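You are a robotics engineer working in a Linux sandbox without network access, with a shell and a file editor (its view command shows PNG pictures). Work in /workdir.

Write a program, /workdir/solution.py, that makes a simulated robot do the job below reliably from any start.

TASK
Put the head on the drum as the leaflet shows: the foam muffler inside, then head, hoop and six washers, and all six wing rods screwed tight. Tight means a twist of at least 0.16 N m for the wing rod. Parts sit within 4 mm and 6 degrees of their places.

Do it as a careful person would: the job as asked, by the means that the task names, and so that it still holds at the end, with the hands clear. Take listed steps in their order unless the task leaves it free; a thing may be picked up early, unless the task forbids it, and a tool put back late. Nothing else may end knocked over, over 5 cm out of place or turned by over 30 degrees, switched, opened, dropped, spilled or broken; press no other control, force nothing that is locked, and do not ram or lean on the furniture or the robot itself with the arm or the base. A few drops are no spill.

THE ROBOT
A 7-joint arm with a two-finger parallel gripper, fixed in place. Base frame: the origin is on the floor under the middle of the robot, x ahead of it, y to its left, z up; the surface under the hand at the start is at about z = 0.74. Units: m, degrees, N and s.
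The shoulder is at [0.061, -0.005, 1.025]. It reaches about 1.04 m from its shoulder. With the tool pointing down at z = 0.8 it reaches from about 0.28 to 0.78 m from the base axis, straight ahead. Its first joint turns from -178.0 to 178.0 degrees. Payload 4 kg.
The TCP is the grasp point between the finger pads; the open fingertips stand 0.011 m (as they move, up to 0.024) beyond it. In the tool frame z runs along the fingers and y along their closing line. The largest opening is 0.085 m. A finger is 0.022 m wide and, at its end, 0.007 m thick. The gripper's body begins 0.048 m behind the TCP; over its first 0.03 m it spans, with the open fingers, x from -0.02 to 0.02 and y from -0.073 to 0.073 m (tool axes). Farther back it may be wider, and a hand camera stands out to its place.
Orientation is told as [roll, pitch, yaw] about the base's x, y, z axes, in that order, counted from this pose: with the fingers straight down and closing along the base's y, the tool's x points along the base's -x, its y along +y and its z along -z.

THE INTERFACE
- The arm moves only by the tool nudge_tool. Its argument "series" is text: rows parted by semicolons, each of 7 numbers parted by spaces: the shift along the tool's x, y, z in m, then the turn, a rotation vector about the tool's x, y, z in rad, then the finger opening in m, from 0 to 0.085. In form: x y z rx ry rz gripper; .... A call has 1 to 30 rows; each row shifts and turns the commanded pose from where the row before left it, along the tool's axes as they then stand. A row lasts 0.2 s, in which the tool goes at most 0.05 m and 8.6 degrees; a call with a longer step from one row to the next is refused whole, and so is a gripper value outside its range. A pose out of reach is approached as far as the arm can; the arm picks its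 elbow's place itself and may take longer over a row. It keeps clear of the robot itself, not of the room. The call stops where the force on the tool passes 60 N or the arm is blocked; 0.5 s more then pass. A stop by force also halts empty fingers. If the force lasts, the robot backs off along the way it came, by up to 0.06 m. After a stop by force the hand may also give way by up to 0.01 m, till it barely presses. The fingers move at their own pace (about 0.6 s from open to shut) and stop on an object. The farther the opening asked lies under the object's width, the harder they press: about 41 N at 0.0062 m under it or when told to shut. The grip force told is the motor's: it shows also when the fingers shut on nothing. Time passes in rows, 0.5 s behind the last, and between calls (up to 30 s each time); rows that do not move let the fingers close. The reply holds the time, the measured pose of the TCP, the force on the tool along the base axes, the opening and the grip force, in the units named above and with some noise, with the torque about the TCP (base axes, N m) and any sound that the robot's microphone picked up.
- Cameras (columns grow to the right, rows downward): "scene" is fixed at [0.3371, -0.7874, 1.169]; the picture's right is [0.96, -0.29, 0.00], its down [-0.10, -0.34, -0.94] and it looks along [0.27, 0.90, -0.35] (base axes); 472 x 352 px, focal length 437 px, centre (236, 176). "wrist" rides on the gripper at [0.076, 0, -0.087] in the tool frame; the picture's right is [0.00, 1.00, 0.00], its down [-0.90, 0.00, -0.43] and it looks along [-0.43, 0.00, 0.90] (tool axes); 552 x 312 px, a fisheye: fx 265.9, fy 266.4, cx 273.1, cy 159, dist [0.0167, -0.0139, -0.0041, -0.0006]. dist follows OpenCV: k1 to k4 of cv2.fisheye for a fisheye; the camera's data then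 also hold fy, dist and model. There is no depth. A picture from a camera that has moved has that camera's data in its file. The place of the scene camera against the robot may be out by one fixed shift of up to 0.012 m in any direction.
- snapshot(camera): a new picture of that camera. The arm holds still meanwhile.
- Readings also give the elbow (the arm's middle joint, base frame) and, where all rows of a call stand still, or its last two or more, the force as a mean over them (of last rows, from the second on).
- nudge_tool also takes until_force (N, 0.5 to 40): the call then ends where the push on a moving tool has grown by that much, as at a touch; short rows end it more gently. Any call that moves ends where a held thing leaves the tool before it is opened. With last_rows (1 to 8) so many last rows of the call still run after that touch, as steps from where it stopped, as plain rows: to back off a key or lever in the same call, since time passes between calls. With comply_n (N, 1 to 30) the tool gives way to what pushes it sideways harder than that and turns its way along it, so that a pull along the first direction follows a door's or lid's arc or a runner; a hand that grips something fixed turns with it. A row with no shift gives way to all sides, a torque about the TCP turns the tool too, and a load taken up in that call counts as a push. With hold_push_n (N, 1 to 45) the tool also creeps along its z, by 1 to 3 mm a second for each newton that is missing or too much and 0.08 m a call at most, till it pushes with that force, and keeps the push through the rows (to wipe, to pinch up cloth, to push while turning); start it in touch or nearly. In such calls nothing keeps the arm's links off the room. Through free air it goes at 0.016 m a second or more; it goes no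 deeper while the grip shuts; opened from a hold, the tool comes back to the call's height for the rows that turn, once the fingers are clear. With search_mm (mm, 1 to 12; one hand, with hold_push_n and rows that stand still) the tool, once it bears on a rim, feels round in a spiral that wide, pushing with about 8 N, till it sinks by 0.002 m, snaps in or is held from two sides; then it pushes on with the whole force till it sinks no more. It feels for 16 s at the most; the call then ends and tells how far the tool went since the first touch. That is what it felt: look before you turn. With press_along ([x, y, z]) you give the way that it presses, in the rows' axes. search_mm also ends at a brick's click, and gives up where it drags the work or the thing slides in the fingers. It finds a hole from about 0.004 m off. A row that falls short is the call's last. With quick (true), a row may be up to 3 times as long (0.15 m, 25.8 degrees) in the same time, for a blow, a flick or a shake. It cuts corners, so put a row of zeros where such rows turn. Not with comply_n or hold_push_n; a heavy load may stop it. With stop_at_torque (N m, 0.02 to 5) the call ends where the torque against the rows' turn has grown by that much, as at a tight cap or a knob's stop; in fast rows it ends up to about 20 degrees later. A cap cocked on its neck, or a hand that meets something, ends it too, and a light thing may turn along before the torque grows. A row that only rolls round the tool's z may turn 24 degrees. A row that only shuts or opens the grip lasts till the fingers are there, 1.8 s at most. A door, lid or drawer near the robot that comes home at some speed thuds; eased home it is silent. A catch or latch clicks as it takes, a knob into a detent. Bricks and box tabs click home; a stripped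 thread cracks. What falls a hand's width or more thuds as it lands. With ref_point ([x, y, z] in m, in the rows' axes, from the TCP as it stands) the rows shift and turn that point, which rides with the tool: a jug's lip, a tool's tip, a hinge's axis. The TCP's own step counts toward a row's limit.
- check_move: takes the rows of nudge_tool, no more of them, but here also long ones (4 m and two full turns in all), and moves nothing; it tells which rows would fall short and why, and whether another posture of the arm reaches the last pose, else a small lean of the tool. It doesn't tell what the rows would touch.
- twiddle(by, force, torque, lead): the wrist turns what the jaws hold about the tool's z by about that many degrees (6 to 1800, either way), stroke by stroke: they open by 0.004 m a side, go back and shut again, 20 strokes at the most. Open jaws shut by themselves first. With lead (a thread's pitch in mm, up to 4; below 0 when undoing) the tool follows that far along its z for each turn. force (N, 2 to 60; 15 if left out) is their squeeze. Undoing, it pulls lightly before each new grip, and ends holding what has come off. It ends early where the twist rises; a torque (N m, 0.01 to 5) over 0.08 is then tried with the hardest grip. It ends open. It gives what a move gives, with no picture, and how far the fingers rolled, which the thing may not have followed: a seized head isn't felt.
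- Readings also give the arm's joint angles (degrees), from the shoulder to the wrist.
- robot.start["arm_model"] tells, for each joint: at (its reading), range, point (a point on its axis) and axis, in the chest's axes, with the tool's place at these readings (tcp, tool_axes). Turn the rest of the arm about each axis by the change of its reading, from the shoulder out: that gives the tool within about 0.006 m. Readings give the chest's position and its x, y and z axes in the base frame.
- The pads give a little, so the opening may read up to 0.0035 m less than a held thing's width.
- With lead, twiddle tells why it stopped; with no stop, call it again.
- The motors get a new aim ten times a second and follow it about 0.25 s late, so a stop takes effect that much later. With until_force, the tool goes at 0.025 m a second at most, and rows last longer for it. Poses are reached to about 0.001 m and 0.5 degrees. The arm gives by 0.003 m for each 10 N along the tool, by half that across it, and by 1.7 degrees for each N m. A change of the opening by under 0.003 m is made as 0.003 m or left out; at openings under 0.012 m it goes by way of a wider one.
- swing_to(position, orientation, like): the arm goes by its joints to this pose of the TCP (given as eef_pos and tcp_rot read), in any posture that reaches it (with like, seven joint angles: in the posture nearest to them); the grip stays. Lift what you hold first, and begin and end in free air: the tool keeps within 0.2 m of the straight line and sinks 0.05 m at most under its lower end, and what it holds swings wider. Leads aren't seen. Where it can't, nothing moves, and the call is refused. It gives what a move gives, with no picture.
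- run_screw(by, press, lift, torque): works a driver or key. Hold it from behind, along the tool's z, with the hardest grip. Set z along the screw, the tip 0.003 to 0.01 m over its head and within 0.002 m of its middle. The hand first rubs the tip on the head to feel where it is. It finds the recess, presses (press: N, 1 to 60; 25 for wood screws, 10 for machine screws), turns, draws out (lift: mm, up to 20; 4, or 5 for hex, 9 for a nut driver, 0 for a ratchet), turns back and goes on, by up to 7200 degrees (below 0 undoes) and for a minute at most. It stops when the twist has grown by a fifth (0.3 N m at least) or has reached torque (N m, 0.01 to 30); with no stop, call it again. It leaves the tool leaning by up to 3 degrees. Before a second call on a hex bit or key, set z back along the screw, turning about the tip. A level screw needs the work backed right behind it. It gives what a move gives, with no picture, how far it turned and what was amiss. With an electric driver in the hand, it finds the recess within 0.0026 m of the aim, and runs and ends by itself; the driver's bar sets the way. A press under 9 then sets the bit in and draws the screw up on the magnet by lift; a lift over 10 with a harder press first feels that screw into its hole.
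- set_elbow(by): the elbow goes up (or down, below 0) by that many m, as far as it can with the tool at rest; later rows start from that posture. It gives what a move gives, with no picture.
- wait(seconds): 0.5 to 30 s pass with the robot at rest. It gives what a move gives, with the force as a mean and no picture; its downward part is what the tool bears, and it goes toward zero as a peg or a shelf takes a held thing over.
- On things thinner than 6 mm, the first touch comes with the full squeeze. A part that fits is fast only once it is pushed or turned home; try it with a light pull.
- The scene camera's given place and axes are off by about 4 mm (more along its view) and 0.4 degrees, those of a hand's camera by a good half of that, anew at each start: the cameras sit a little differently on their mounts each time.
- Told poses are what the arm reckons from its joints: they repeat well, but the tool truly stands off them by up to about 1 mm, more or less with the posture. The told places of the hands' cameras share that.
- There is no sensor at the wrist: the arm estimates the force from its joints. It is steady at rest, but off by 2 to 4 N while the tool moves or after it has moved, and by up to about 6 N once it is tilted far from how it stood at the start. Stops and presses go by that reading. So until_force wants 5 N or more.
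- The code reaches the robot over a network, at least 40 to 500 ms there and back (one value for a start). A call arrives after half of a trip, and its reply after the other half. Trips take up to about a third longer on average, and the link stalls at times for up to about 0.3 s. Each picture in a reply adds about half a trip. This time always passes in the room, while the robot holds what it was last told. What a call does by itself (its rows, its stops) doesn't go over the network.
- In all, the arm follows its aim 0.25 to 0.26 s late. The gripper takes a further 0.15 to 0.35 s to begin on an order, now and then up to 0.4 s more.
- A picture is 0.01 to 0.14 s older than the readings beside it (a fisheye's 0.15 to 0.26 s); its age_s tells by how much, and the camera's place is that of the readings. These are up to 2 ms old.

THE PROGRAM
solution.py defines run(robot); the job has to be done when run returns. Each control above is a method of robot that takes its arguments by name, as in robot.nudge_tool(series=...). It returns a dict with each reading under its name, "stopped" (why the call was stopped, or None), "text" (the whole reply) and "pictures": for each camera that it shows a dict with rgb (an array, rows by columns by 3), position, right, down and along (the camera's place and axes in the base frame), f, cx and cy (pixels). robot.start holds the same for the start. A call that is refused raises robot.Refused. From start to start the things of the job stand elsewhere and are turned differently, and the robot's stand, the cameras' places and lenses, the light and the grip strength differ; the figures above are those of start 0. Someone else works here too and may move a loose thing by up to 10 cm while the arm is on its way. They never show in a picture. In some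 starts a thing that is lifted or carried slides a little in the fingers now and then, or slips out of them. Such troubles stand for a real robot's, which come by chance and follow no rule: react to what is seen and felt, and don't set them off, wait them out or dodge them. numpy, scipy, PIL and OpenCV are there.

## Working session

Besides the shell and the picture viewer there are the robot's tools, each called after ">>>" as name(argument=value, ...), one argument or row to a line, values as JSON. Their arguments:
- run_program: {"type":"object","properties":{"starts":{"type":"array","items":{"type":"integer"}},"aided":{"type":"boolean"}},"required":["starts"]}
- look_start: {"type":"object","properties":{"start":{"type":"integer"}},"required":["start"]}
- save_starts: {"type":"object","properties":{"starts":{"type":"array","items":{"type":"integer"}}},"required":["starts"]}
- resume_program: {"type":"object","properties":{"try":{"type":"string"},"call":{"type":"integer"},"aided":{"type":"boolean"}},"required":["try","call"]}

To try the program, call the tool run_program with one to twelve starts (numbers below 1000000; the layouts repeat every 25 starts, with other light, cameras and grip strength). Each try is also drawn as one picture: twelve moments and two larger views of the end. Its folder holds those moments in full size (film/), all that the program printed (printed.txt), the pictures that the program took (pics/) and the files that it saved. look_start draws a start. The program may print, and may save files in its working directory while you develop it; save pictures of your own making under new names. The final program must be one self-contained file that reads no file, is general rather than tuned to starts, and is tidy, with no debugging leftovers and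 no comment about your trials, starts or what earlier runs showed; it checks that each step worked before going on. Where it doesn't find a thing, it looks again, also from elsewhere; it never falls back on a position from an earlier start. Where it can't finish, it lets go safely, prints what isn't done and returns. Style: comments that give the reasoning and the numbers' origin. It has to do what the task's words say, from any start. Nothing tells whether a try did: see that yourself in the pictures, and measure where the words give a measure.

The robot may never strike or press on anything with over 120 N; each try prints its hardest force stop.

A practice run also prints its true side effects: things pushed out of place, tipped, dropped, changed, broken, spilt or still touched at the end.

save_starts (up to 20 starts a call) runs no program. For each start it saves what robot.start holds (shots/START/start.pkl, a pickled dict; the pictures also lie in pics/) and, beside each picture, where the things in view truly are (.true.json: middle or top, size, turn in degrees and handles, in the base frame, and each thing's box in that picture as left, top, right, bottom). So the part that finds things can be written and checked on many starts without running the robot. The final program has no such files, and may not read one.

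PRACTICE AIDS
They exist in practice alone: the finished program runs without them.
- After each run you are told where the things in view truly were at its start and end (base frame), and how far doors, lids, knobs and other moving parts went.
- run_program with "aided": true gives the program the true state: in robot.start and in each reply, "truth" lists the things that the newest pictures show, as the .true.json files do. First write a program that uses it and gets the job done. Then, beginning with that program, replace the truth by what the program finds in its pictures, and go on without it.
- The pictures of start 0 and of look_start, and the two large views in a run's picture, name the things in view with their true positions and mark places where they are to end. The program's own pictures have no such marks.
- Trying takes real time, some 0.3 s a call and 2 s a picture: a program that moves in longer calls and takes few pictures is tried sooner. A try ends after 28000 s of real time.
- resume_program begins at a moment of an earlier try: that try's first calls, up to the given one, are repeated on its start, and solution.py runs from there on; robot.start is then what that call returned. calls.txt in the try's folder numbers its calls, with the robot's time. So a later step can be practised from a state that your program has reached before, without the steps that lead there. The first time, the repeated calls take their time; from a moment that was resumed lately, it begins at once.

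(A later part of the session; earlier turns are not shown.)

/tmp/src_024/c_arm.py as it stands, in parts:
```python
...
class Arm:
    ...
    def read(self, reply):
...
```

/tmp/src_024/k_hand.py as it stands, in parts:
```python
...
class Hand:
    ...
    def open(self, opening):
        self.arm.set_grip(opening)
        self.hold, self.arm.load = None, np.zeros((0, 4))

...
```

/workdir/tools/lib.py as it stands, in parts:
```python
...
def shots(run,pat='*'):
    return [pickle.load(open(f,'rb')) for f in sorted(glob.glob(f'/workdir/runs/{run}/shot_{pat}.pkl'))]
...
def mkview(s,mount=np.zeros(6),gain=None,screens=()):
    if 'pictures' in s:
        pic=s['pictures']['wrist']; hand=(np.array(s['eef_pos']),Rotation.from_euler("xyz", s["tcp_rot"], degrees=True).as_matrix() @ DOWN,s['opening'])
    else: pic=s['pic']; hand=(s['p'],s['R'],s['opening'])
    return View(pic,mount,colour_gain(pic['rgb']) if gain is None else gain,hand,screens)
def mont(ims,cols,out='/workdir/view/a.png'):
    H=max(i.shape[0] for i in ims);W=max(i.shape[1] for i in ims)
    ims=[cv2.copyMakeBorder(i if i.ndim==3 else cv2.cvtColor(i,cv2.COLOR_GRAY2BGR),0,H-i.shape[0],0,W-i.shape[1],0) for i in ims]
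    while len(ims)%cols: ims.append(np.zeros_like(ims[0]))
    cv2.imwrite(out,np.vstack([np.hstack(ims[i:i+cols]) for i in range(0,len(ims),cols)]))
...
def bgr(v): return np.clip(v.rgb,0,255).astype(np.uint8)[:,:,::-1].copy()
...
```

```bash
cd /workdir && cat src/n_fasten.py exp/j1.py exp/hooks.py tools/mk.sh tools/p.sh
```

```text
# ---------------------------------------------------------------------------- the washers

class Washers:
    ON_STRIP, ON_EAR = Board.STRIP_TOP + 0.0045, EAR_TOP + 0.0045      # heights of a washer's middle

    def __init__(self, hand):
        self.hand, self.bench, self.arm = hand, hand.bench, hand.arm
        self.seats = list(range(6))         # of the strip, where a washer may still be

    def inspect(self, k):
        """Looks at ear k. Tells whether it is "bare" or has a washer that is "seated" or "askew", and where."""
        bench = self.bench
        for attempt in range(3):
            ear = at(bench.ears()[k], self.ON_EAR)
            view = bench.look_at_lug(k, ear[2], other_way=attempt == 1)
            washer, level = washer_near(view, ear)
            if washer is None:
                place, share = bench.sight(view, EAR, bench.hoop, k)
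                EARLOG(bench, k, place, share, None)
                if share > 0.5:
                    return "bare", at(place, self.ON_EAR)
            else:
                EARLOG(bench, k, washer, level, ear)
                if level and np.linalg.norm(washer - ear) < 0.005:
                    return "seated", washer
            if attempt == 1:
                bench.hoop = bench.locate(HOOP, bench.hoop[0])
        if washer is None:
            raise Failed("an ear of the hoop is not in sight")
        return "askew", washer

    def upright_hold(self, p, yaws):
        """The fingertips stop 2.5 mm over what the washer's body rests on."""
        tcp = p + UP * (tip_reach(0.016) - 0.002)
        holds = [(0, Hold(tcp, tool(yaw), 0.016, 0.03, UP, p, tool(yaw), np.array([[0, 0, 0, 0.011]]), 0.012, 0.0025))
                 for yaw in yaws]
        return (ranked(holds, self.bench.solids(), self.arm, 0.0) + [None])[0]

    def take_next(self):
        bench = self.bench
        while self.seats:
            seat = at(bench.board.washer_seats[self.seats[0]], self.ON_STRIP)
            yaws = bearing(seat) + 180 + np.arange(-90, 91, 30)
            p, level = washer_near(bench.look_down(seat, yaws), seat)
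            if p is not None:
                WASHLOG(p)
                hold = self.upright_hold(p, [bearing(-self.arm.aim_R[:, 0])]) or self.upright_hold(p, yaws)
                self.hand.take(hold, lift=0.05)
                self.seats.pop(0)
                return
            self.seats.pop(0)
        raise Failed("a washer is missing")

    def put_in(self, ear, R):
        """Feels the held washer's stem, 3 mm long, into the ear's hole, which leaves it under 1 mm of play."""
        arm, hand = self.arm, self.hand
        p, R = hand.hold.tool_pose(ear - 0.0005 * UP, R)
        self.bench.go(p + UP * 0.02, R)
        offsets = [np.zeros(3), *ring(0.0012, n=5), *ring(0.0024, n=8)]
        if not hand.feel_in(p, R, offsets, 0.007, 0.0022):
            arm.move(p, step=0.002, until_force=5)
        hand.let_go(0.026)

    def seat(self, k):
        """Sees to it that a washer sits in ear k, and notes just where."""
        bench = self.bench
        for _ in range(8):
            with self.hand.mending():
                bench.washers.pop(k, None)
                state, p = self.inspect(k)
                if state == "seated":
                    bench.washers[k] = p
                    return
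                if state == "askew":
                    raise Failed("askew")
                outward = bearing(p - bench.hoop[0])
                R = min((tool(outward), tool(outward + 180)), key=lambda R: turn_between(R, self.arm.aim_R))
                self.take_next()
                self.put_in(p, R)
        raise Failed("a washer doesn't sit in its ear")


# ---------------------------------------------------------------------------- screwing the rods in

class Screwing:
    THREAD = 0.809      # where a rod's tip meets the thread; six turns of 1 mm later it is tight
    WIDE = 0.042        # the opening in which the fingers pass round a wing

    def __init__(self, hand, racking, washers):
        self.hand, self.racking, self.washers, self.bench, self.arm = hand, racking, washers, hand.bench, hand.arm
        self.turns = {}         # that each rod has made, by the number of its lug
        self.caught = set()     # the lugs whose rods have withstood a pull

    def next_rod(self):
        """Looks at the racked rod nearest to the drum; if there is none, all rods are sought and racked anew."""
        bench = self.bench
        for attempt in range(3):
            for old in sorted([rod for rod in bench.rods if rod.hole is not None], key=lambda rod: rod.hole):
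                wing = bearing(old.R[:, 0])
                view = bench.look_down(old.p, (wing, wing + 180))
                rod = racked_rod([view], [rod_evidence(view)], bench.board, old.hole)
                bench.rods.remove(old)
                if rod is not None:
                    SHOW(bench, 'next rod', [rod])
                    return rod
            if attempt < 2:
                self.racking.rack_all()
        raise Failed("a rod is missing")

    def insert(self, k):
        """Takes a rod from the rack and puts it through washer k into the lug."""
        bench, arm, hand = self.bench, self.arm, self.hand
        rod = self.next_rod()
        solids, seat = bench.solids(), bench.washers[k]
        place = at(seat, LUG_TOP + 0.004 + Rod.TIP)
        poses = [(0, place, frame(-UP, heading(bearing(seat) + yaw))) for yaw in range(0, 360, 15)]
        for hold in islice(small_holds(rod, (FLATS, ENDS), bench.fixed(), bench.loose(), arm, True), 12):
            i = best_placing(hold, poses, solids, arm, 0.002)
            if i is not None:
                break
        else:
            raise Failed("a rod in the rack can't be got at")
        PLAN(rod, hold, k, poses[i][1:])
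        try:
            hand.take(hold, lift=0.055)
        except Mishap:
            bench.rods.append(rod)
            raise
        p, R = hold.tool_pose(*poses[i][1:])
        bench.go(p + UP * 0.035, R)
        # A rod that gives in the fingers swings about their closing line, so its tip is felt for across that.
        across = unit(np.cross(R[:, 1], UP))
        if not hand.feel_in(p, R, np.outer([0, 0.004, -0.004, 0.008, -0.008], across), 0.028, 0.008):
            raise Mishap("a rod didn't go through its washer")
        if len(self.caught) < 2:        # the hoop is still loose, and comes along
            LOG('   drag', (at(bench.lugs()[k] - seat, 0) * 1000).round(1))
            arm.move(at(arm.aim_p + bench.lugs()[k] - seat, p[2]), step=0.001)
            place = at(bench.lugs()[k], place[2])
        arm.shift(-UP * 0.014, step=0.002, until_force=6)
        ST(arm, 'rod down %s' % ((arm.p - p) * 1000).round(1))
        hand.check()
        hand.open(self.WIDE)
        bench.screwed[k], self.turns[k] = Rod(at(place, self.THREAD + Rod.TIP), poses[i][2]), 0.0

    def find_wing(self, k):
        """Looks at rod k again, for the drum turns a little when a rod comes tight. False if it is gone."""
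        bench = self.bench
        for attempt in range(2):
            place = bench.screwed[k].p
            rod = wing_near(bench.look_at_lug(k, place[2], other_way=attempt == 1), place)
            WINGLOG(bench, k, rod)
            if rod is not None:
                bench.screwed[k] = rod
                return True
        if k not in self.caught:
            del bench.screwed[k]
        return k in self.caught

    def at_wing(self, k):
        """The TCP's place with the tool upright and the pads over all of the wing."""
        return self.bench.screwed[k].p + UP * (tip_reach(0.007) - 0.006)

    def take_wing(self, k):
        """Takes rod k by its wing's flats, with the tool upright and turned as far back as it can be in a
        stroke; tells by how much it can then turn on."""
        bench, arm = self.bench, self.arm
        rod, p = bench.screwed[k], self.at_wing(k)
        middle = bearing(rod.p) + 180       # of the strokes; there the last joint is in the middle of its range
        back = wrap(bearing(rod.R[:, 0]) - middle - 10, 180) + 10
        if np.linalg.norm(arm.p - p) > 0.006 or angle(arm.R[:, 2], -UP) > 2:
            if np.linalg.norm(arm.p - p) < 0.03:
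                arm.shift(UP * 0.035, step=0.012)
            arm.grip = self.WIDE
            bench.go(p + UP * 0.04, tool(middle))
            arm.move(p, step=0.008, until_force=9)
            arm.report_trouble()
        arm.roll(wrap(bearing(-arm.aim_R[:, 0]) - middle) - back)
        arm.refine(at_most=2)
        arm.move(p, tool(middle + back))
        if abs(arm.set_grip(0) - 0.007) > 0.003:
            ST(arm, 'no wing')
            self.hand.let_go(self.WIDE)
            raise Mishap("the fingers missed a wing")
        return back + 90

    def twist(self):
        """The torque about the upright, as a mean at rest."""
        self.arm.rest(1.0)
        return self.arm.reply["ft_torque"][2]

    def screw(self, k, turns):
        """Turns rod k by half turns till it has made that many turns in all, or is tight. True if it is."""
        bench, arm = self.bench, self.arm
        for _ in range(24):
            if self.turns[k] >= turns:
                break
            stroke = self.take_wing(k)
            before = arm.aim_R
            # The thread ends hard, so the last strokes are slow, lest they turn the whole drum.
            arm.roll(stroke, stroke / 360000, 8 if self.turns[k] > 5.3 else 15, stop_at_torque=0.45)
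            turned = wrap(bearing(before[:, 0]) - bearing(arm.aim_R[:, 0]) - 100) + 100
            self.turns[k] += turned / 360
            bench.screwed[k] = Rod(at(bench.screwed[k].p, self.THREAD + Rod.TIP - min(self.turns[k], 6) / 1000),
                                   frame(-UP, arm.aim_R[:, 1]))
            ST(arm, 'turns %.2f off %s' % (self.turns[k], ((arm.p - self.at_wing(k)) * 1000).round(1))) if arm.stopped or turns - self.turns[k] < .1 else 0
            loaded = self.twist() if arm.stopped else None
            arm.set_grip(self.WIDE)
            # The reading has an offset, which shows once the fingers are open. Twice what is asked is sure.
            if loaded is not None and LOG('      twist', loaded, self.twist()) is None and abs(loaded - self.twist()) > 0.32:
                return True
        return False

    def withstands_pull(self, k):
        """Pulls by 2.5 mm, which is 8 N if the thread holds: not quite enough to tip the drum."""
        arm = self.arm
        self.take_wing(k)
        arm.rest()
        height, force = arm.p[2], arm.force[2]
        arm.shift(UP * 0.0025, step=0.001)
        arm.rest()
        rise, pull = arm.p[2] - height, force - arm.force[2]
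        LOG('      pull rise %.1f force %.1f' % (rise * 1000, pull))
        arm.shift(-UP * 0.0025, step=0.001)
        return rise < 0.0017 or pull > 3.5

    def start(self, k):
        """Sees to it that a rod is in lug k and that its thread has caught."""
        bench, arm = self.bench, self.arm
        for _ in range(6):
            with self.hand.mending():
                if k not in bench.screwed or not self.find_wing(k):
                    self.washers.seat(k)
                    self.insert(k)
                self.screw(k, self.turns[k] + 1.8)
                if self.withstands_pull(k):
                    self.caught.add(k)
                    if len(self.caught) == 2:
                        bench.hoop = at(bench.shell[0], EAR_TOP), bench.shell[1]
                    self.hand.let_go(self.WIDE)
                    return
                arm.follow([(arm.aim_p, arm.aim_R)] * 3, hold_push_n=8, search_mm=5)
                ST(arm, 'searched ' + arm.reply['text'][-300:])
                bench.screwed[k], self.turns[k] = Rod(at(arm.p, self.THREAD + Rod.TIP), bench.screwed[k].R), 0.0
                self.hand.let_go(self.WIDE)
        raise Failed("a rod doesn't catch in its lug")

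    def tighten(self, k):
        for _ in range(4):
            with self.hand.mending():
                if k not in self.caught or not self.find_wing(k):
                    self.start(k)
                tight = self.screw(k, max(self.turns[k], 6) + 2)
                self.hand.let_go(self.WIDE)
                if tight:
                    return
                self.caught.discard(k)
        raise Failed("a rod is not tight")
def collect(b,hand,racking,big,washers,screwing,step,seed):
    rng=np.random.default_rng(seed); arm=b.arm
    step('head'); big.head_on()
    step('rack')
    for rod in sorted([r for r in b.rods if r.hole is None],key=lambda r:-b.board.rack.distance(r.p))[:4]:
        with hand.mending():
            rod=b.study(rod.p+.012*rod.axis,375); plan=rod and racking.plan(rod,False)
            if plan: racking.move(rod,*plan)
    step('draw'); big.draw_drum(); b.measure_lugs(); step('hoop'); big.hoop_on()
    def fallen(name,old):
        b.over(at(hand.lost_at,.79)); TRUTH.append(b.robot.snapshot(camera='scene')['truth']); 
        new=[t for T in TRUTH[-3:] for t in T if name in t['name'] and all(np.linalg.norm(np.array(t['centre'])-o)>.012 for o in old)]
        del TRUTH[-1]
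        LOG('FALLEN shot',NS[0],'from',hand.lost_at,new[:1] and (new[0]['centre'],new[0]['tilt'],new[0]['yaw']))
        return np.array(new[0]['centre']) if new else None
    def drop(target,f,z):
        p=at(arm.p+(target-arm.p)*f,z); b.go(p,arm.aim_R)
        hand.lost_at=hand.hold.thing_pose(arm.p,arm.R)[0]; hand.open(.03); arm.rest(2); LOG(arm.reply.get('sound'))
    old=[at(s,.773) for s in b.board.washer_seats]
    for k in range(6):
        step('drop washer')
        try:
            washers.take_next(); ear=b.ears()[rng.integers(6)]
            if k==0: drop(ear+[.002,.003,0],1,.862)
            else: drop(ear,[0,.0,.2,.5,.8,.95][k],[0,.83,.88,.9,.9,.9][k])
            p=fallen('washer',old)
            if p is not None:
                old.append(p); b.looks(p,[(0,-.09,.12),(-.09,0,.12),(0,.09,.12),(.09,0,.12)]); b.look_down(p,bearing(p)+180+np.arange(-90,91,30))
        except Failed as e: LOG('x',e); hand.get_clear()
    old=[r.p+r.axis*.0255 for r in b.rods]
    for rod in [r for r in b.rods if r.hole is not None][:5]:
        step('drop rod')
        try:
            b.rods.remove(rod); hand.take(next(small_holds(rod,(FLATS,ENDS),b.fixed(),b.loose(),arm,True)),lift=.055)
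            drop(at(b.shell[0],0)+rng.uniform(-.09,.09,3),1,.94)
            p=fallen('rod',old)
            if p is not None:
                old.append(p); b.looks(p,[(.012,-.055,.155),(.055,0,.155),(.012,.055,.155),(-.05,0,.155)])
        except Failed as e: LOG('x',e); hand.get_clear()
    step('tour'); b.tour(True)
def run(robot):
    import traceback
    b=Bench(robot); hand=Hand(b); racking=Racking(hand); big=BigParts(hand,racking); washers=Washers(hand); screwing=Screwing(hand,racking,washers)
    def step(n): LOG('=====',n,'t',b.arm.reply['clock'],'cpu %.0f'%_t.process_time())
    try:
        layout=LAYOUT(robot); LOG('layout',layout)
        b.find_the_board(); b.calibrate(); views=b.survey()
        if layout in COLLECT: return collect(b,hand,racking,big,washers,screwing,step,layout)
        pose=find_muffler(views,b.board,(-0.36,-0.4),(0.0,0.4))
        step('muffler'); big.muffler_in(pose and pose[0])
        step('head'); big.head_on()
        step('rack'); racking.rack_all(); home=b.shell[0]
        step('draw'); big.draw_drum(); b.measure_lugs()
        step('hoop'); big.hoop_on()
        step('washers')
        for k in range(6): washers.seat(k)
        for k in (3,0,2,5,1,4): step('start %d'%k); screwing.start(k)
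        for k in (3,0,2,5,1,4): step('tighten %d'%k); screwing.tighten(k)
        step('check')
        for k in (3,0): screwing.tighten(k)
        step('home'); big.push_drum_to(home); b.over(at(home,.83))
        step('DONE')
    except Exception: LOG(traceback.format_exc()); step('FAILED')
COLLECT=(3,8,12)

import pickle,time as _t
np.set_printoptions(precision=4, suppress=True, linewidth=200)
def LOG(*x):
    with open('log.txt','a') as f: print(*x,file=f)
def ST(a,tag=''):
    LOG('  ',tag,'| p',a.p,'err',((a.p-a.aim_p)*1000).round(1),'F',a.force,'op',a.opening,a.reply['grasp_force'],'q',a.q.round().astype(int),'t',a.reply['clock'], ('STOP '+a.stopped[:70]) if a.stopped else '', a.reply.get('sound',''))
NS=[0]; TRUTH=[]; LIMIT=[3600]
def KEEP(b,rep):
    a=b.arm; NS[0]+=1
    if a.reply['clock']>LIMIT[0]: raise KeyError('watchdog')
    pickle.dump(dict(pic=rep['pictures']['wrist'],p=a.p,R=a.R,q=a.q,truth=rep.get('truth'),opening=a.opening,mount=b.mount,gain=b.gain,
        board=b.board and (*b.board.origin[:2],b.board.yaw),shell=b.shell,head=b.head,hoop=b.hoop,muffler=b.muffler,t=a.reply['clock']),open('shot_%03d.pkl'%NS[0],'wb'))
    TRUTH.append(rep.get('truth') or [])
def TRUE(name,near=None,n=1):
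    ts=[t for T in TRUTH[:-n-1:-1] for t in T if name in t['name']]
    if not ts: return None
    return ts[0] if near is None else min(ts,key=lambda t:round(float(np.linalg.norm(np.array(t['centre'])-near)),3))
def SHOW(b,tag,rods=None):
    LOG(tag,'shot',NS[0],'t',b.arm.reply['clock'],'cpu %.0f'%_t.process_time())
    for rod in (b.rods if rods is None else rods)+REJ:
        c=rod.p+rod.axis*.0255; t=TRUE('rod',c,3 if rods is not None else 25)
        if any(rod is r for r in REJ) and rod.share<.3: continue
        LOG('     ','REJ' if any(rod is r for r in REJ) else 'rod',(b.board.local(c)*1000).round().astype(int),'hole',rod.hole,'tilt %.0f m %.0f s %.2f'%(angle(-rod.axis,UP),rod.merit,rod.share),
            t and 'err %s tilt %d yaw %.0f'%(((c-t['centre'])*1000).round(1),t['tilt'],wrap(bearing(rod.R[:,0])-t['yaw'],180)))
    REJ.clear()
REJ=[]
def REJECT(rod,ok):
    if not ok: REJ.append(rod)
def PLAN(rod,hold,k,pose):
    p,R=hold.tool_pose(*pose)
    LOG('PLAN w',hold.width,'lean %.0f theta %.0f cam %.1f'%(angle(hold.R[:,2],-UP),angle(hold.R[:,2],rod.axis),hold.R[:,0]@rod.axis),'way',hold.way.round(1),'inner',hold.inner_p,'hole',k,'heading %.0f'%(bearing(R[:,2])),'crowded'*int(hold.crowded),'cpu %.0f'%_t.process_time())
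def TRUE_ROD(b,hold):
    rod=Rod(*hold.thing_pose(b.arm.p,b.arm.R)); c=rod.p+rod.axis*.0255; t=TRUE('rod',c)
    if t: LOG('      in hand shot',NS[0],'true-model',((t['centre']-c)*1000).round(1),'tilt %d/%.0f'%(t['tilt'],angle(-rod.axis,UP)))
MID=dict(head=-.0065,hoop=.001,muffler=0,washer=-.0015,shell=-.021)
def CMP(name,p,R,n=1,period=60):
    c=p+MID[name]*(R[:,2] if name!='washer' else UP); t=TRUE(name,c,n)
    return t and 'true-model %s tilt %s/%.1f yaw %.1f'%(((t['centre']-c)*1000).round(1),t.get('tilt'),angle(R[:,2],UP),wrap(t.get('yaw',0)+90-bearing(R[:,0]),period))
def TRUE_HELD(b,hold,name,snap=True):
    if 'truth' not in b.robot.start: return
    if snap: b.picture()
    LOG('      in hand shot',NS[0],name,CMP(name,*hold.thing_pose(b.arm.p,b.arm.R)))
def ROUND(b,shape,pose,views):
    name={SHELL:'shell',HOOP:'hoop',HEAD:'head'}[shape]
    p,R,share=fit(views,shape,*pose,FREE,(4,3,2,2))
    LOG('  located',name,'shot',NS[0],b.board.local(pose[0]),CMP(name,*pose,2),'| free %.2f'%share,((p-pose[0])*1000).round(1),'tilt %.1f'%angle(R[:,2],UP))
def MUFF(b,pose): LOG('  muffler shot',NS[0],b.board.local(pose[0]),'off centre',((pose[0]-b.shell[0])*1000).round(1),CMP('muffler',*pose,3))
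def EARLOG(b,k,p,share,ear):
    t=TRUE('hoop'); e=None
    if t: e=min(np.array(t['centre'])+six()@turn(UP,t['yaw']+90).T,key=lambda e:np.linalg.norm(e-p))
    w=TRUE('washer',p)
    LOG('  ear',k,'shot',NS[0],'bare' if ear is None else 'washer-ear %s'%((p-ear)*1000).round(1)[:2],'%.2f'%share,'true ear-model',t and ((e-p)*1000).round(1)[:2],w and np.linalg.norm(w['centre']-p)<.03 and ('true washer',((w['centre']-p)*1000).round(1),w['tilt']))
def LUGLOG(b,near,far,c,s):
    t=TRUE('shell')
    LOG('  lugs shot',NS[0],'%.2f %.2f'%(c,s),'near',((near-b.lugs()[3])*1000).round(1),'far',((far-b.lugs()[0])*1000).round(1),'dist %.1f'%(np.linalg.norm(far-near)*1000),t and ('true-model',((t['centre']-(near+far)/2)*1000).round(1)[:2],round(wrap(t['yaw']+90-bearing(far-near),60),1)))
def WINGLOG(b,k,rod):
    old=b.screwed[k]; t=TRUE('rod',old.p); s=TRUE('shell')
    LOG('  wing',k,'shot',NS[0],rod and 'moved %s %.0f'%(((rod.p-old.p)*1000).round(1)[:2],wrap(bearing(rod.R[:,0])-bearing(old.R[:,0]),180)),t and ('true',((t['centre']-(rod or old).p)*1000).round(1)[:2],t['centre'][2],t['tilt']),s and ('shell',s['centre'],s['yaw']))
def DROPPED(b):
    rep=b.robot.snapshot(camera='scene'); LOG('   DROPPED',b.arm.p,[(t['name'],t['centre'],t.get('tilt')) for t in rep.get('truth',[])])
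def LAYOUT(robot):
    import json
    mine=sorted(tuple(t['centre']) for t in robot.start.get('truth',[]))
    def score(n):
        th=[t['centre'] for c in ('wrist','scene') for t in json.load(open('/workdir/shots/%d/pics/000_%s.true.json'%(n,c)))['things']]
        return sum(min(np.linalg.norm(np.array(th)-m,axis=1))<.002 for m in mine)
    return max(range(25),key=score) if mine else None
def WASHLOG(p): LOG('  washer shot',NS[0],CMP('washer',p,np.eye(3)))
def ROWS(a,route,end):
    q=a.kin.solve(*route[0][-1],end,1)
    if q is not None and np.abs(q-a.q).max()>30: LOG('   rows gave',a.q.round(),'plan',q.round())
M_=[0,0]
def MARK(a): M_[:]=a.reply['clock'],a.q
def SWUNG(a,end): LOG("   SWING %s -> %s %.0fs rows would give %s" % (M_[1].round(), a.q.round(), a.reply['clock'] - M_[0], end if end is None else end.round()))
#!/bin/bash
cd /workdir; cat src/*.py exp/hooks.py exp/$1.py > solution.py; python3 -m py_compile solution.py
#!/bin/bash
sed -E 's/ T \[[^]]*\]//; s/ +/ /g' /workdir/runs/$1/log.txt | cut -c1-${2:-220}
```

```bash
cd /workdir && ls runs | tail -15; tools/p.sh 024_start146 200 | sed -n '/===== tighten 4/,$p' | head -70
```

```text
var_e10_1
var_e10_2
var_e10_3
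var_e12_0
var_e12_1
var_e12_2
var_e12_3
var_e7_0
var_e7_1
var_e7_2
var_e7_3
var_e8_0
var_e8_1
var_e8_2
var_e8_3
===== tighten 4 t 3150.6 cpu 185
 SWING [ 14. 58. -36. 39. 30. 88. -2.] -> [-2. 26. -1. 87. 1. 67. 66.] 6s rows would give [-31. 36. -50. 87. 29. 70. 42.]
 wing share 0.85 red 0.01
 wing 4 shot 148 moved [ 4.5 -2.7] 1 ('true', array([-0.3, 0.1]), 0.839, 0) ('shell', [0.613, 0.157, 0.791], -84.0)
 turns 6.01 off [-0.7 0.2 -0.2] | p [0.5636 0.0461 0.8793] err [0. 0. 0.] F [-0.2 -0.1 -0.3] op 0.0084 21.3 q [-21 44 -46 87 34 63 -15] t 3260.5 STOP stopped in row 11: the torque grew by the amount a
 twist 0.49 0.02
===== check t 3271.0 cpu 186
 SWING [-21. 41. -47. 83. 31. 69. -13.] -> [ 20. 16. -1. 102. 0. 62. -15.] 4s rows would give [-15. 26. -50. 103. 22. 61. -37.]
 wing share 0.74 red 0.01
 wing 3 shot 149 moved [2.8 2.7] 1 ('true', array([-2.3, -0.6]), 0.835, 0) ('shell', [0.613, 0.157, 0.791], -84.0)
 turns 6.25 off [ 0.7 -2.5 0.2] | p [0.496 0.1421 0.8797] err [0. 0. 0.] F [ 2. -0.4 0.7] op 0.0 12.3 q [ 32 31 21 99 -14 52 -78] t 3293.0 STOP stopped in row 12: the held thing left the tool; the com
 twist 0.05 0.06
 no wing | p [0.4966 0.1434 0.8787] err [ 1.3 -1.2 -0.8] F [-0.6 0.3 0.6] op 0.0 13.1 q [-22 56 -76 97 56 74 42] t 3306.8 
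MISHAP the fingers missed a wing t 3310.5
 SWING [-22. 51. -78. 92. 51. 80. 45.] -> [ 20. 16. -1. 102. 0. 62. -15.] 7s rows would give [-19. 28. -57. 103. 27. 63. -41.]
 wing share 0.38 red -0.02
 wing 3 shot 150 None ('true', array([-27.3, -25.6]), 0.835, 0) ('shell', [0.587, 0.143, 0.791], -79.0)
 wing share 0.36 red -0.04
 wing 3 shot 151 None ('true', array([-27.3, -25.6]), 0.835, 0) ('shell', [0.587, 0.143, 0.791], -79.0)
 no wing | p [0.4953 0.1444 0.8796] err [ 0. -0.2 0.1] F [ 0.6 1.2 -1. ] op 0.0 17.7 q [-19 49 -67 97 49 68 47] t 3349.7 
MISHAP the fingers missed a wing t 3353.4
 SWING [-20. 45. -70. 93. 44. 74. 51.] -> [ 20. 16. -0. 102. 0. 62. -14.] 7s rows would give [-13. 25. -47. 103. 20. 61. -35.]
 wing share 0.40 red -0.04
 wing 3 shot 152 None ('true', array([-27.3, -25.6]), 0.835, 0) ('shell', [0.587, 0.143, 0.791], -79.0)
 wing share 0.30 red -0.03
 wing 3 shot 153 None ('true', array([-27.3, -25.6]), 0.835, 0) ('shell', [0.587, 0.143, 0.791], -79.0)
 no wing | p [0.4954 0.1444 0.8794] err [ 0.1 -0.2 -0.1] F [-0.5 -0.2 0.2] op 0.0 17.7 q [-19 50 -67 97 49 68 47] t 3392.2 
MISHAP the fingers missed a wing t 3395.9
 SWING [-20. 46. -70. 93. 44. 74. 51.] -> [ 20. 16. -1. 102. 0. 61. -15.] 7s rows would give [-13. 25. -47. 103. 20. 61. -35.]
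 wing share 0.40 red -0.02
 wing 3 shot 154 None ('true', array([-27.3, -25.6]), 0.835, 0) ('shell', [0.587, 0.143, 0.791], -79.0)
 wing share 0.35 red -0.04
 wing 3 shot 155 None ('true', array([-27.3, -25.6]), 0.835, 0) ('shell', [0.587, 0.143, 0.791], -79.0)
 no wing | p [0.4951 0.1454 0.8792] err [-0.2 0.8 -0.3] F [1. 0.9 0.2] op 0.0 18.3 q [-19 49 -66 97 49 68 47] t 3434.9 
MISHAP the fingers missed a wing t 3438.4
Traceback (most recent call last):
 File "solution.py", line 2460, in run
 for k in (3,0): screwing.tighten(k)
 ~~~~~~~~~~~~~~~~^^^
 File "solution.py", line 2325, in tighten
 raise Failed("a rod is not tight")
<run_path>.Failed: a rod is not tight

===== FAILED t 3442.7 cpu 187
```

```bash
cd /workdir && tools/p.sh 024_start131 200 | tail -50
```

```text
 rod down [-0.8 0. -7. ] | p [ 0.6194 -0.3142 0.886 ] err [0. 0. 0.] F [-1.9 1.4 -1.1] op 0.0068 32.8 q [-28 53 5 52 -4 75 -10] t 1688.6 STOP stopped in row 7: the force on the tool changed by as much
 turns 1.71 off [-0.3 -0.2 -0.1] | p [ 0.6199 -0.3144 0.8837] err [-0.3 -0.2 -0.1] F [-1.6 -1. -1.4] op 0.0068 32.4 q [-16 56 37 53 -31 79 -72] t 1732.1 
 turns 2.21 off [-0.4 -0.3 -0.2] | p [ 0.6198 -0.3145 0.8831] err [-0.4 -0.3 -0.2] F [-0.3 -1.5 -1.6] op 0.0068 33.4 q [-15 57 40 52 -33 80 -71] t 1743.6 
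 pull rise 0.0 force 5.5
===== start 4 t 1760.0 cpu 138
 SWING [-46. 61. -58. 44. 48. 91. 72.] -> [-57. 28. 0. 84. 0. 68. 74.] 5s rows would give [-89. 43. -57. 88. 37. 70. 43.]
 washer tilt 0.8 share 0.87
 ear 4 shot 114 washer-ear [1.8 2.8] 1.00 true ear-model [-0.4 -0.1] ('true washer', array([-0.7, 0.3, -1.5]), 0)
next rod shot 115 t 1775.8 cpu 139
 rod [-143 405 790] hole 5 tilt 0 m 128 s 0.75 err [ 0.1 0.1 -0.5] tilt 0 yaw -0
PLAN w 0.007 lean 15 theta 15 cam 0.3 way [0. 0. 1.] inner [0.0001 0. 0.0189] hole 4 heading 150 cpu 145
 down floor 0.0149 off [-0.0005 0.0004 -0. ] | p [ 0.7634 -0.0339 0.8333] err [-0.5 0.4 -0. ] F [ 0.2 -0.5 -0.8] op 0.0149 0.1 q [ 4 57 25 58 -36 59 -126] t 1793.6 
 shut | p [ 0.7634 -0.034 0.8336] err [-0.5 0.3 0.3] F [ 0.3 -0.5 -0.6] op 0.0068 32.6 q [ 4 57 25 58 -35 59 -126] t 1795.2 
 lifted | p [ 0.764 -0.0341 0.8888] err [0.1 0.2 0.5] F [-0.1 -1.3 -2.4] op 0.0068 32.8 q [ 4 54 26 54 -34 66 -128] t 1797.2 
 probe [-0. 0. 0.] short 0.0004 | p [ 0.3927 -0.3877 0.8927] err [-0.1 -0.1 0.4] F [-0.6 -0.5 -1.6] op 0.0068 32.5 q [-42 46 9 69 -2 80 20] t 1808.5 
 rod down [-0.1 0.1 -7.3] | p [ 0.3927 -0.3875 0.885 ] err [0. 0. 0.] F [ 0.1 1. -1.5] op 0.0068 32.8 q [-42 46 9 69 -2 79 20] t 1810.9 STOP stopped in row 8: the force on the tool changed by as much 
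 turns 1.79 off [-0.5 -0.3 -0.2] | p [ 0.3882 -0.3856 0.8835] err [-0.5 -0.3 -0.2] F [-3.6 -1.6 -1. ] op 0.0072 32.7 q [-41 36 14 88 -9 57 -78] t 1860.8 
 turns 2.29 off [-0.5 -0.2 0.6] | p [ 0.3882 -0.3855 0.8838] err [-0.5 -0.2 0.6] F [-4.2 -1.4 -2.2] op 0.0068 33.1 q [-41 36 14 88 -9 57 -78] t 1873.6 
 pull rise 0.0 force 6.0
===== tighten 3 t 1890.5 cpu 146
 SWING [-84. 52. -72. 82. 50. 81. 56.] -> [-36. 15. 1. 104. 0. 61. -6.] 7s rows would give [-78. 27. -58. 105. 25. 63. -31.]
 wing share 0.34 red -0.02
 wing 3 shot 116 None ('true', array([2.4, 1.8]), 0.839, 0) ('shell', [0.504, -0.35, 0.791], -133.0)
 wing share 0.70 red -0.01
 wing 3 shot 117 moved [-1.6 -7.1] 3 ('true', array([4. , 8.9]), 0.839, 0) ('shell', [0.504, -0.35, 0.791], -133.0)
MISHAP the move was stopped: stopped in row 6: the force on the tool changed by as much as was asked; the commanded pose now lies on the row's line, as far along as the tool got t 1917.8
 wing share 0.27 red -0.01
 wing 3 shot 118 None ('true', array([5. , 8.9]), 0.839, 0) ('shell', [0.504, -0.35, 0.791], -133.0)
 wing share 0.57 red -0.01
 wing 3 shot 119 moved [-5.1 -9. ] 3 ('true', array([10. , 17.9]), 0.839, 0) ('shell', [0.504, -0.35, 0.791], -133.0)
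MISHAP the move was stopped: stopped in row 5: the force on the tool changed by as much as was asked; the commanded pose now lies on the row's line, as far along as the tool got t 1944.3
 wing share 0.36 red -0.20
 wing 3 shot 120 None ('true', array([10. , 17.9]), 0.839, 0) ('shell', [0.504, -0.35, 0.791], -133.0)
 wing share 0.46 red -0.29
 wing 3 shot 121 None ('true', array([10. , 17.9]), 0.839, 0) ('shell', [0.504, -0.35, 0.791], -133.0)
MISHAP the move was stopped: stopped in row 6: the force on the tool changed by as much as was asked; the commanded pose now lies on the row's line, as far along as the tool got t 1971.1
 wing share 0.31 red -0.21
 wing 3 shot 122 None ('true', array([10. , 17.9]), 0.839, 0) ('shell', [0.504, -0.35, 0.791], -133.0)
 wing share 0.46 red -0.31
 wing 3 shot 123 None ('true', array([10. , 17.9]), 0.839, 0) ('shell', [0.504, -0.35, 0.791], -133.0)
MISHAP the move was stopped: stopped in row 5: the force on the tool changed by as much as was asked; the commanded pose now lies on the row's line, as far along as the tool got t 1998.0
Traceback (most recent call last):
 File "solution.py", line 2458, in run
 for k in (3,0,2,5,1,4): step('tighten %d'%k); screwing.tighten(k)
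 ~~~~~~~~~~~~~~~~^^^
 File "solution.py", line 2325, in tighten
 raise Failed("a rod is not tight")
<run_path>.Failed: a rod is not tight

===== FAILED t 2002.0 cpu 148
```

```bash
cd /workdir && cat tools/lib.py; cat tools/sub.py; ls runs/024_start131 | head -5
```

```text
import pickle,glob,sys,json
for f in sorted(glob.glob('/workdir/src/*.py'))+['/workdir/exp/hooks.py']: exec(compile(open(f).read(),f,'exec'))
LOG=print
np.set_printoptions(precision=4,suppress=True,linewidth=170)
def shots(run,pat='*'):
    return [pickle.load(open(f,'rb')) for f in sorted(glob.glob(f'/workdir/runs/{run}/shot_{pat}.pkl'))]
def circle(c,r,n=90):
    t=np.linspace(0,2*np.pi,n); return np.array(c)+r*np.stack([np.cos(t),np.sin(t),0*t],1)
def overlay(v,curves,sc=4,crop=None):
    im=cv2.resize(np.clip(v.rgb,0,255).astype(np.uint8),None,fx=sc,fy=sc,interpolation=cv2.INTER_CUBIC)[:,:,::-1].copy()
    cols=[(0,255,0),(255,0,255),(255,255,0),(0,0,255),(255,0,0),(0,255,255)]
    for i,c in enumerate(curves):
        u=(v.project(c)+0.5)*sc-0.5
        for x,y in u:
            if abs(x)<1e4 and abs(y)<1e4: cv2.circle(im,(int(x*16),int(y*16)),16,cols[i%6],-1,cv2.LINE_AA,4)
    if crop is not None:
        x,y,w,h=crop; x=int(np.clip(x-w/2,0,v.width-w)); y=int(np.clip(y-h/2,0,v.height-h))
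        im=im[y*sc:(y+h)*sc,x*sc:(x+w)*sc]
    return im
def layout(s):
    th={}
    for cam in ['scene','wrist']:
        for t in json.load(open(f'/workdir/shots/{s%25}/pics/000_{cam}.true.json'))['things']:
            th[(t['name'],tuple(t['centre']))]=t
    th=list(th.values()); yaw={5:45,6:-45}.get(s%25,0)
    sh=[t for t in th if any(n in t['name'] for n in ('shell','hoop','head'))][0]
    off=[0.035,0] if 'shell' in sh['name'] else [0.025,-0.295] if 'hoop' in sh['name'] else [0.022,0.295]
    return at(sh['centre'],0)-turn(UP,yaw)@[*off,0],yaw,th

def mkview(s,mount=np.zeros(6),gain=None,screens=()):
    if 'pictures' in s:
        pic=s['pictures']['wrist']; hand=(np.array(s['eef_pos']),Rotation.from_euler("xyz", s["tcp_rot"], degrees=True).as_matrix() @ DOWN,s['opening'])
    else: pic=s['pic']; hand=(s['p'],s['R'],s['opening'])
    return View(pic,mount,colour_gain(pic['rgb']) if gain is None else gain,hand,screens)
def mont(ims,cols,out='/workdir/view/a.png'):
    H=max(i.shape[0] for i in ims);W=max(i.shape[1] for i in ims)
    ims=[cv2.copyMakeBorder(i if i.ndim==3 else cv2.cvtColor(i,cv2.COLOR_GRAY2BGR),0,H-i.shape[0],0,W-i.shape[1],0) for i in ims]
    while len(ims)%cols: ims.append(np.zeros_like(ims[0]))
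    cv2.imwrite(out,np.vstack([np.hstack(ims[i:i+cols]) for i in range(0,len(ims),cols)]))
def u8(x,lo=0,hi=1): return np.clip((x-lo)/(hi-lo)*255,0,255).astype(np.uint8)
def bgr(v): return np.clip(v.rgb,0,255).astype(np.uint8)[:,:,::-1].copy()
class FakeRobot:
    class Refused(Exception): pass
    def __init__(s,start): s.start=pickle.load(open(f'/workdir/shots/{start%25}/start.pkl','rb'))
def bench_at(run,n):
    s=shots(run,'%03d'%n)[0]; b=Bench(FakeRobot(int(run.split('start')[1])))
    b.mount,b.gain=s['mount'],s['gain']; b.board=Board(*s['board'])
    b.shell,b.head,b.hoop,b.muffler=s['shell'],s['head'],s['hoop'],s['muffler']
    if b.head is not None and len(b.head)==3: b.head=(b.head,np.eye(3))
    if b.muffler is not None and len(b.muffler)==3: b.muffler=None
    a=b.arm; a.p,a.R,a.q=s['p'],s['R'],s['q']; a.rebase()
    return b,s
def sub(f,a,b):
    f='/workdir/'+f; s=open(f).read(); assert s.count(a)==1,(f,a,s.count(a)); open(f,'w').write(s.replace(a,b))
def cut(f,a,b,new):
    """replace from the start of a up to (not including) b"""
    f='/workdir/'+f; s=open(f).read(); assert s.count(a)==1,(f,a,s.count(a)); i=s.index(a); j=s.index(b,i) if b else len(s); open(f,'w').write(s[:i]+new+s[j:])
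calls.txt
film
film.png
log.txt
pics
```

```bash
cd /workdir && cat > /tmp/v1.py <<'E'
exec(open('/workdir/tools/lib.py').read())
ims=[]
for run,n in (('024_start131',116),('024_start131',117),('024_start146',149),('024_start146',148)):
    s=shots(run,'%03d'%n)[0]; v=mkview(s,s['mount'],s['gain']); ims.append(cv2.resize(bgr(v),None,fx=1.5,fy=1.5))
mont(ims,2)
E
python3 /tmp/v1.py
```

```text
(no output)
```

View /workdir/view/a.png

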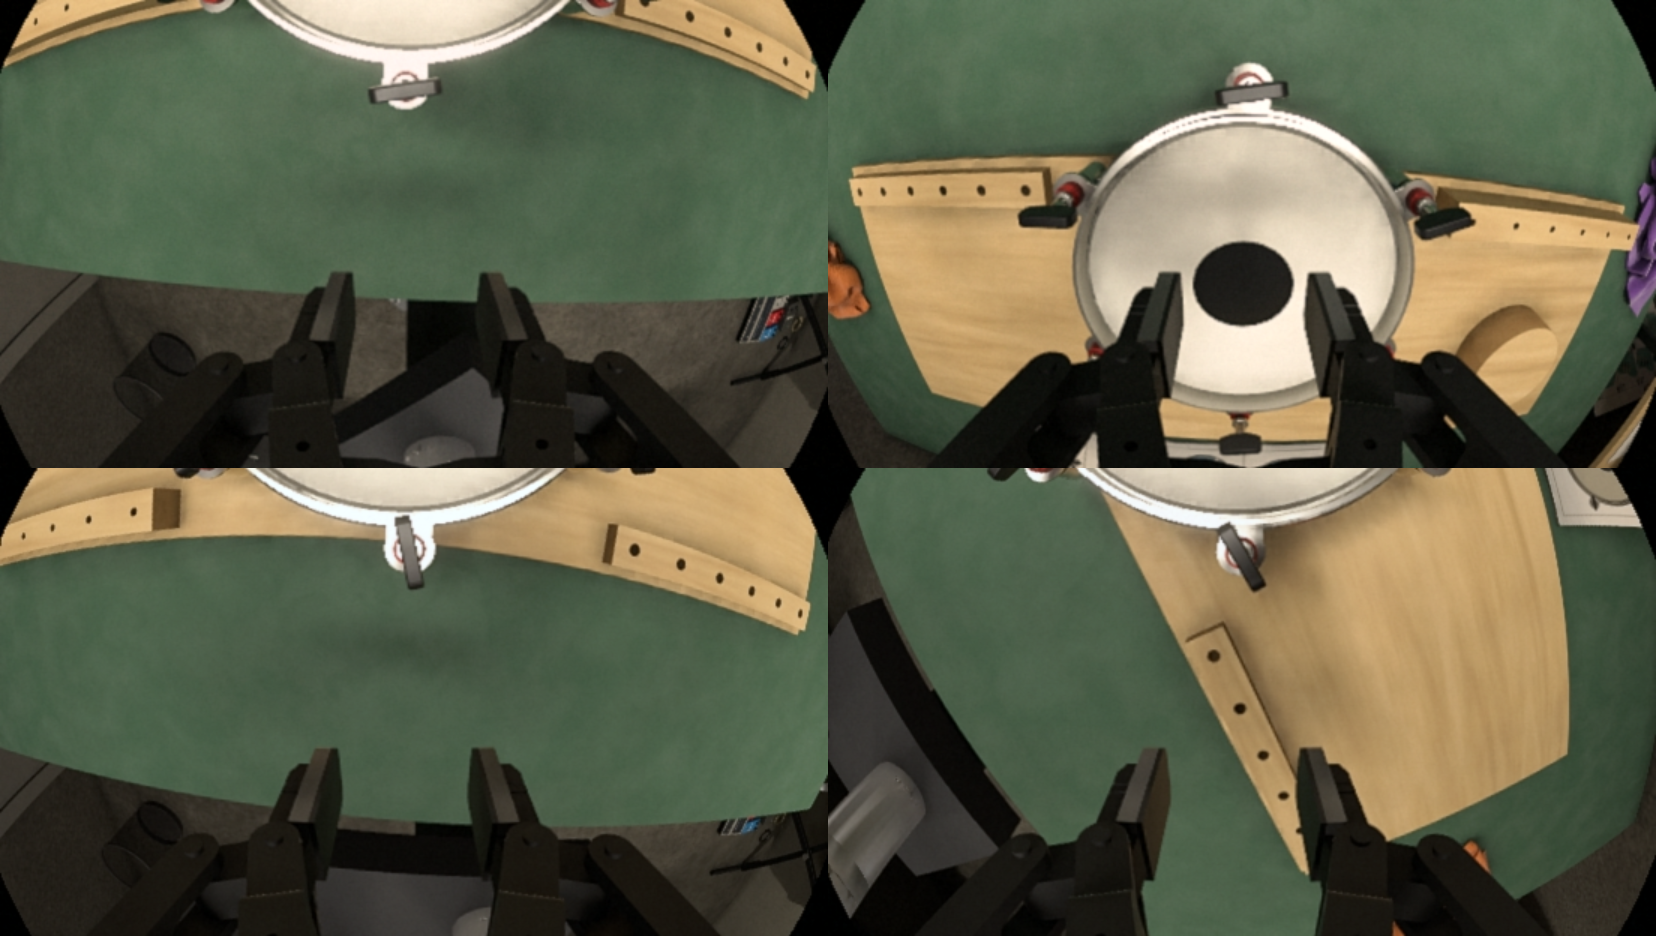

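```bash
cd /workdir && for s in 125 140 149; do echo "#### $s"; tools/p.sh 024_start$s 170 | sed -n '/===== tighten 3/,$p' | grep -v SWING | grep -E "=====|turns|twist|MISHAP|no wing|pushed" | sed -E 's/\| p \[[^]]*\] err \[[^]]*\]//; s/ q \[[^]]*\]//' | cut -c1-130 | head -42; done
```

```text
#### 125
===== tighten 3 t 1780.6 cpu 155
 turns 6.00 off [-1.1 -0.7 0.2]  F [-1.6 -1.3 -0.2] op 0.0072 31.7 t 1885.6 STOP stopped in row 13: t
 twist 0.43 0.1
 turns 6.05 off [-0.4 -0.4 0.4]  F [-0.9 -1.7 -0.3] op 0.0148 31.7 t 1896.3 STOP stopped in row 4: t
 twist 0.79 0.14
===== tighten 0 t 1904.4 cpu 156
 turns 6.00 off [-1.2 -0.1 0.9]  F [-0.8 -1.2 0.1] op 0.0072 31.8 t 2016.9 STOP stopped in row 3: the to
 twist 0.45 0.07
===== tighten 2 t 2025.1 cpu 157
 turns 6.00 off [ 2.7 -1.4 0.2]  F [-0.2 -0.7 1.1] op 0.0072 31.7 t 2134.1 STOP stopped in row 12: the 
 twist 0.19 0.21
 turns 6.00 off [ 0.7 -2.1 0.3]  F [-1.5 -3.1 1.8] op 0.0072 31.4 t 2144.2 STOP stopped in row 2: the
 twist 0.59 0.12
===== tighten 5 t 2152.4 cpu 158
 turns 6.00 off [0.2 0. 0.8]  F [-0.1 -1.2 1. ] op 0.0072 31.9 t 2271.1 STOP stopped in row 9: the to
 twist 0.57 0.15
===== tighten 1 t 2279.4 cpu 159
 turns 6.00 off [-0.8 1.6 -0.1]  F [-0.6 1. -0.1] op 0.0072 32.4 t 2380.8 STOP stopped in row 13: the
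 twist 0.42 0.13
 turns 6.00 off [-0.7 1.4 0.7]  F [-0.9 -1. 0.5] op 0.0072 31.4 t 2390.7 STOP stopped in row 2: the t
 twist 0.65 0.15
===== tighten 4 t 2398.9 cpu 160
 turns 6.00 off [-0.8 0.7 -0.1]  F [-1.8 -0.3 0.4] op 0.0072 31.4 t 2495.7 STOP stopped in row 13: 
 twist 0.69 0.42
 turns 6.04 off [ 0.4 0.6 -0.1]  F [0.8 0.2 1.3] op 0.0128 32.0 t 2505.9 STOP stopped in row 3: the
 twist 0.78 0.03
===== check t 2514.3 cpu 160
 turns 6.06 off [-0.2 0.5 0.2]  F [-1.1 -1. 2. ] op 0.0076 32.0 t 2528.4 STOP stopped in row 2: the torqu
 twist 0.96 0.19
 turns 6.04 off [-2.3 0.4 -0.6]  F [-0.4 -1.2 2. ] op 0.0124 31.8 t 2555.9 STOP stopped in row 3: the 
 twist 0.82 0.24
===== home t 2564.1 cpu 161
 pushed  F [-14.5 -1.3 4.7] op 0.0 23.9 t 2577.4 
===== DONE t 2588.4 cpu 161
#### 140
===== tighten 3 t 1803.8 cpu 172
 turns 5.99 off [-0.3 0.3 0.4]  F [-1.8 -0.8 -1. ] op 0.0072 41.8 t 1905.0 STOP stopped in row 15: the
 twist 0.51 -0.09
===== tighten 0 t 1914.3 cpu 172
 turns 6.00 off [0. 0.5 0.5]  F [-0.8 -2.1 -1.2] op 0.0072 41.6 t 2035.5 STOP stopped in row 8: the torq
 twist 0.48 -0.3
===== tighten 2 t 2044.8 cpu 173
 turns 5.98 off [ 1. -0.2 -0.1]  F [-1.8 -1.4 -0.1] op 0.0069 41.4 t 2150.6 STOP stopped in row 11: the
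 twist -0.39 -0.17
 turns 6.01 off [ 0.1 -0.4 0.3]  F [-0.5 -4.8 0.2] op 0.0072 42.0 t 2162.4 STOP stopped in row 3: the t
 twist 0.59 -0.18
===== tighten 5 t 2172.5 cpu 174
 turns 6.00 off [ 0.1 -0.1 0.3]  F [ 0.8 -2.2 -1.7] op 0.0072 41.3 t 2285.4 STOP stopped in row 10: the
 twist 0.19 -0.18
===== tighten 1 t 2294.5 cpu 175
 turns 6.01 off [-0.2 -0. 0.4]  F [-0.6 -1.2 -1.5] op 0.0072 41.9 t 2395.3 STOP stopped in row 13: th
 twist 0.43 -0.03
===== tighten 4 t 2404.6 cpu 176
 turns 6.00 off [-0.7 0.8 0.2]  F [-1.1 -3.2 -1.9] op 0.0072 41.8 t 2504.0 STOP stopped in row 12: the
 twist -0.03 -0.2
 turns 6.00 off [-0.5 0.6 0.1]  F [-2. -1.3 -0.1] op 0.0072 41.8 t 2514.9 STOP stopped in row 2: the 
 twist 0.33 -0.06
===== check t 2524.1 cpu 176
 turns 5.99 off [-0.1 -0.1 0.1]  F [-0.5 -4. -1.3] op 0.0072 41.7 t 2540.1 STOP stopped in row 2: the 
 twist 0.3 -0.14
 turns 6.00 off [-0.8 -0.1 0. ]  F [-1.4 -2.3 -2.5] op 0.0072 42.0 t 2569.2 STOP stopped in row 2: the 
 twist 0.38 -0.05
===== home t 2578.4 cpu 177
 pushed  F [-14.7 -2.5 4.2] op 0.0 33.6 t 2591.2 
===== DONE t 2603.3 cpu 177
#### 149
===== tighten 3 t 2359.0 cpu 179
 turns 5.95 off [-0.5 -0.1 -0.4]  F [ 0.2 -1.8 -0.5] op 0.0072 21.6 t 2471.9 STOP stopped in row 18:
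 twist 0.26 0.4
 turns 6.03 off [-0.7 0.1 -0.5]  F [-0.9 -2.1 -0.7] op 0.014 21.8 t 2486.2 STOP stopped in row 5: t
 twist 0.69 0.23
===== tighten 0 t 2496.9 cpu 180
 turns 6.00 off [0.4 0.3 0.3]  F [ 0.4 -2.1 -0.9] op 0.0076 21.8 t 2635.5 STOP stopped in row 9: the t
 twist 0.64 0.22
===== tighten 2 t 2645.7 cpu 181
 turns 6.03 off [ 0.8 -1.4 0.1]  F [-2.1 -1. -0.4] op 0.01 22.0 t 2761.5 STOP stopped in row 14: the t
 twist 0.75 0.33
===== tighten 5 t 2771.8 cpu 181
 turns 6.01 off [-0.1 -0.3 0.3]  F [-1. -2. -0.1] op 0.0076 22.3 t 2880.1 STOP stopped in row 13: t
 twist 0.48 0.07
===== tighten 1 t 2890.7 cpu 182
 turns 6.01 off [-0.6 0.2 0.7]  F [-1.1 -1.6 0.2] op 0.008 21.9 t 3011.8 STOP stopped in row 13: the 
 twist 0.58 0.09
===== tighten 4 t 3022.2 cpu 182
 turns 6.01 off [-0.7 0.2 0.3]  F [ 0.2 -0.9 -0.8] op 0.0092 22.1 t 3132.4 STOP stopped in row 12: t
 twist 0.58 0.12
===== check t 3142.8 cpu 183
 no wing  F [ 2. -0.8 -0.9] op 0.0128 21.9 t 3174.5 
MISHAP the fingers missed a wing t 3177.9
 no wing  F [ 1.5 -2.8 -0.1] op 0.0128 21.7 t 3214.8 
MISHAP the fingers missed a wing t 3218.2
 no wing  F [ 1.4 -0.3 0.4] op 0.0128 21.7 t 3254.1 
MISHAP the fingers missed a wing t 3257.6
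 no wing  F [ 2.4 -2.2 -1.4] op 0.0128 21.8 t 3293.0 
MISHAP the fingers missed a wing t 3296.5
===== FAILED t 3300.5 cpu 184
```

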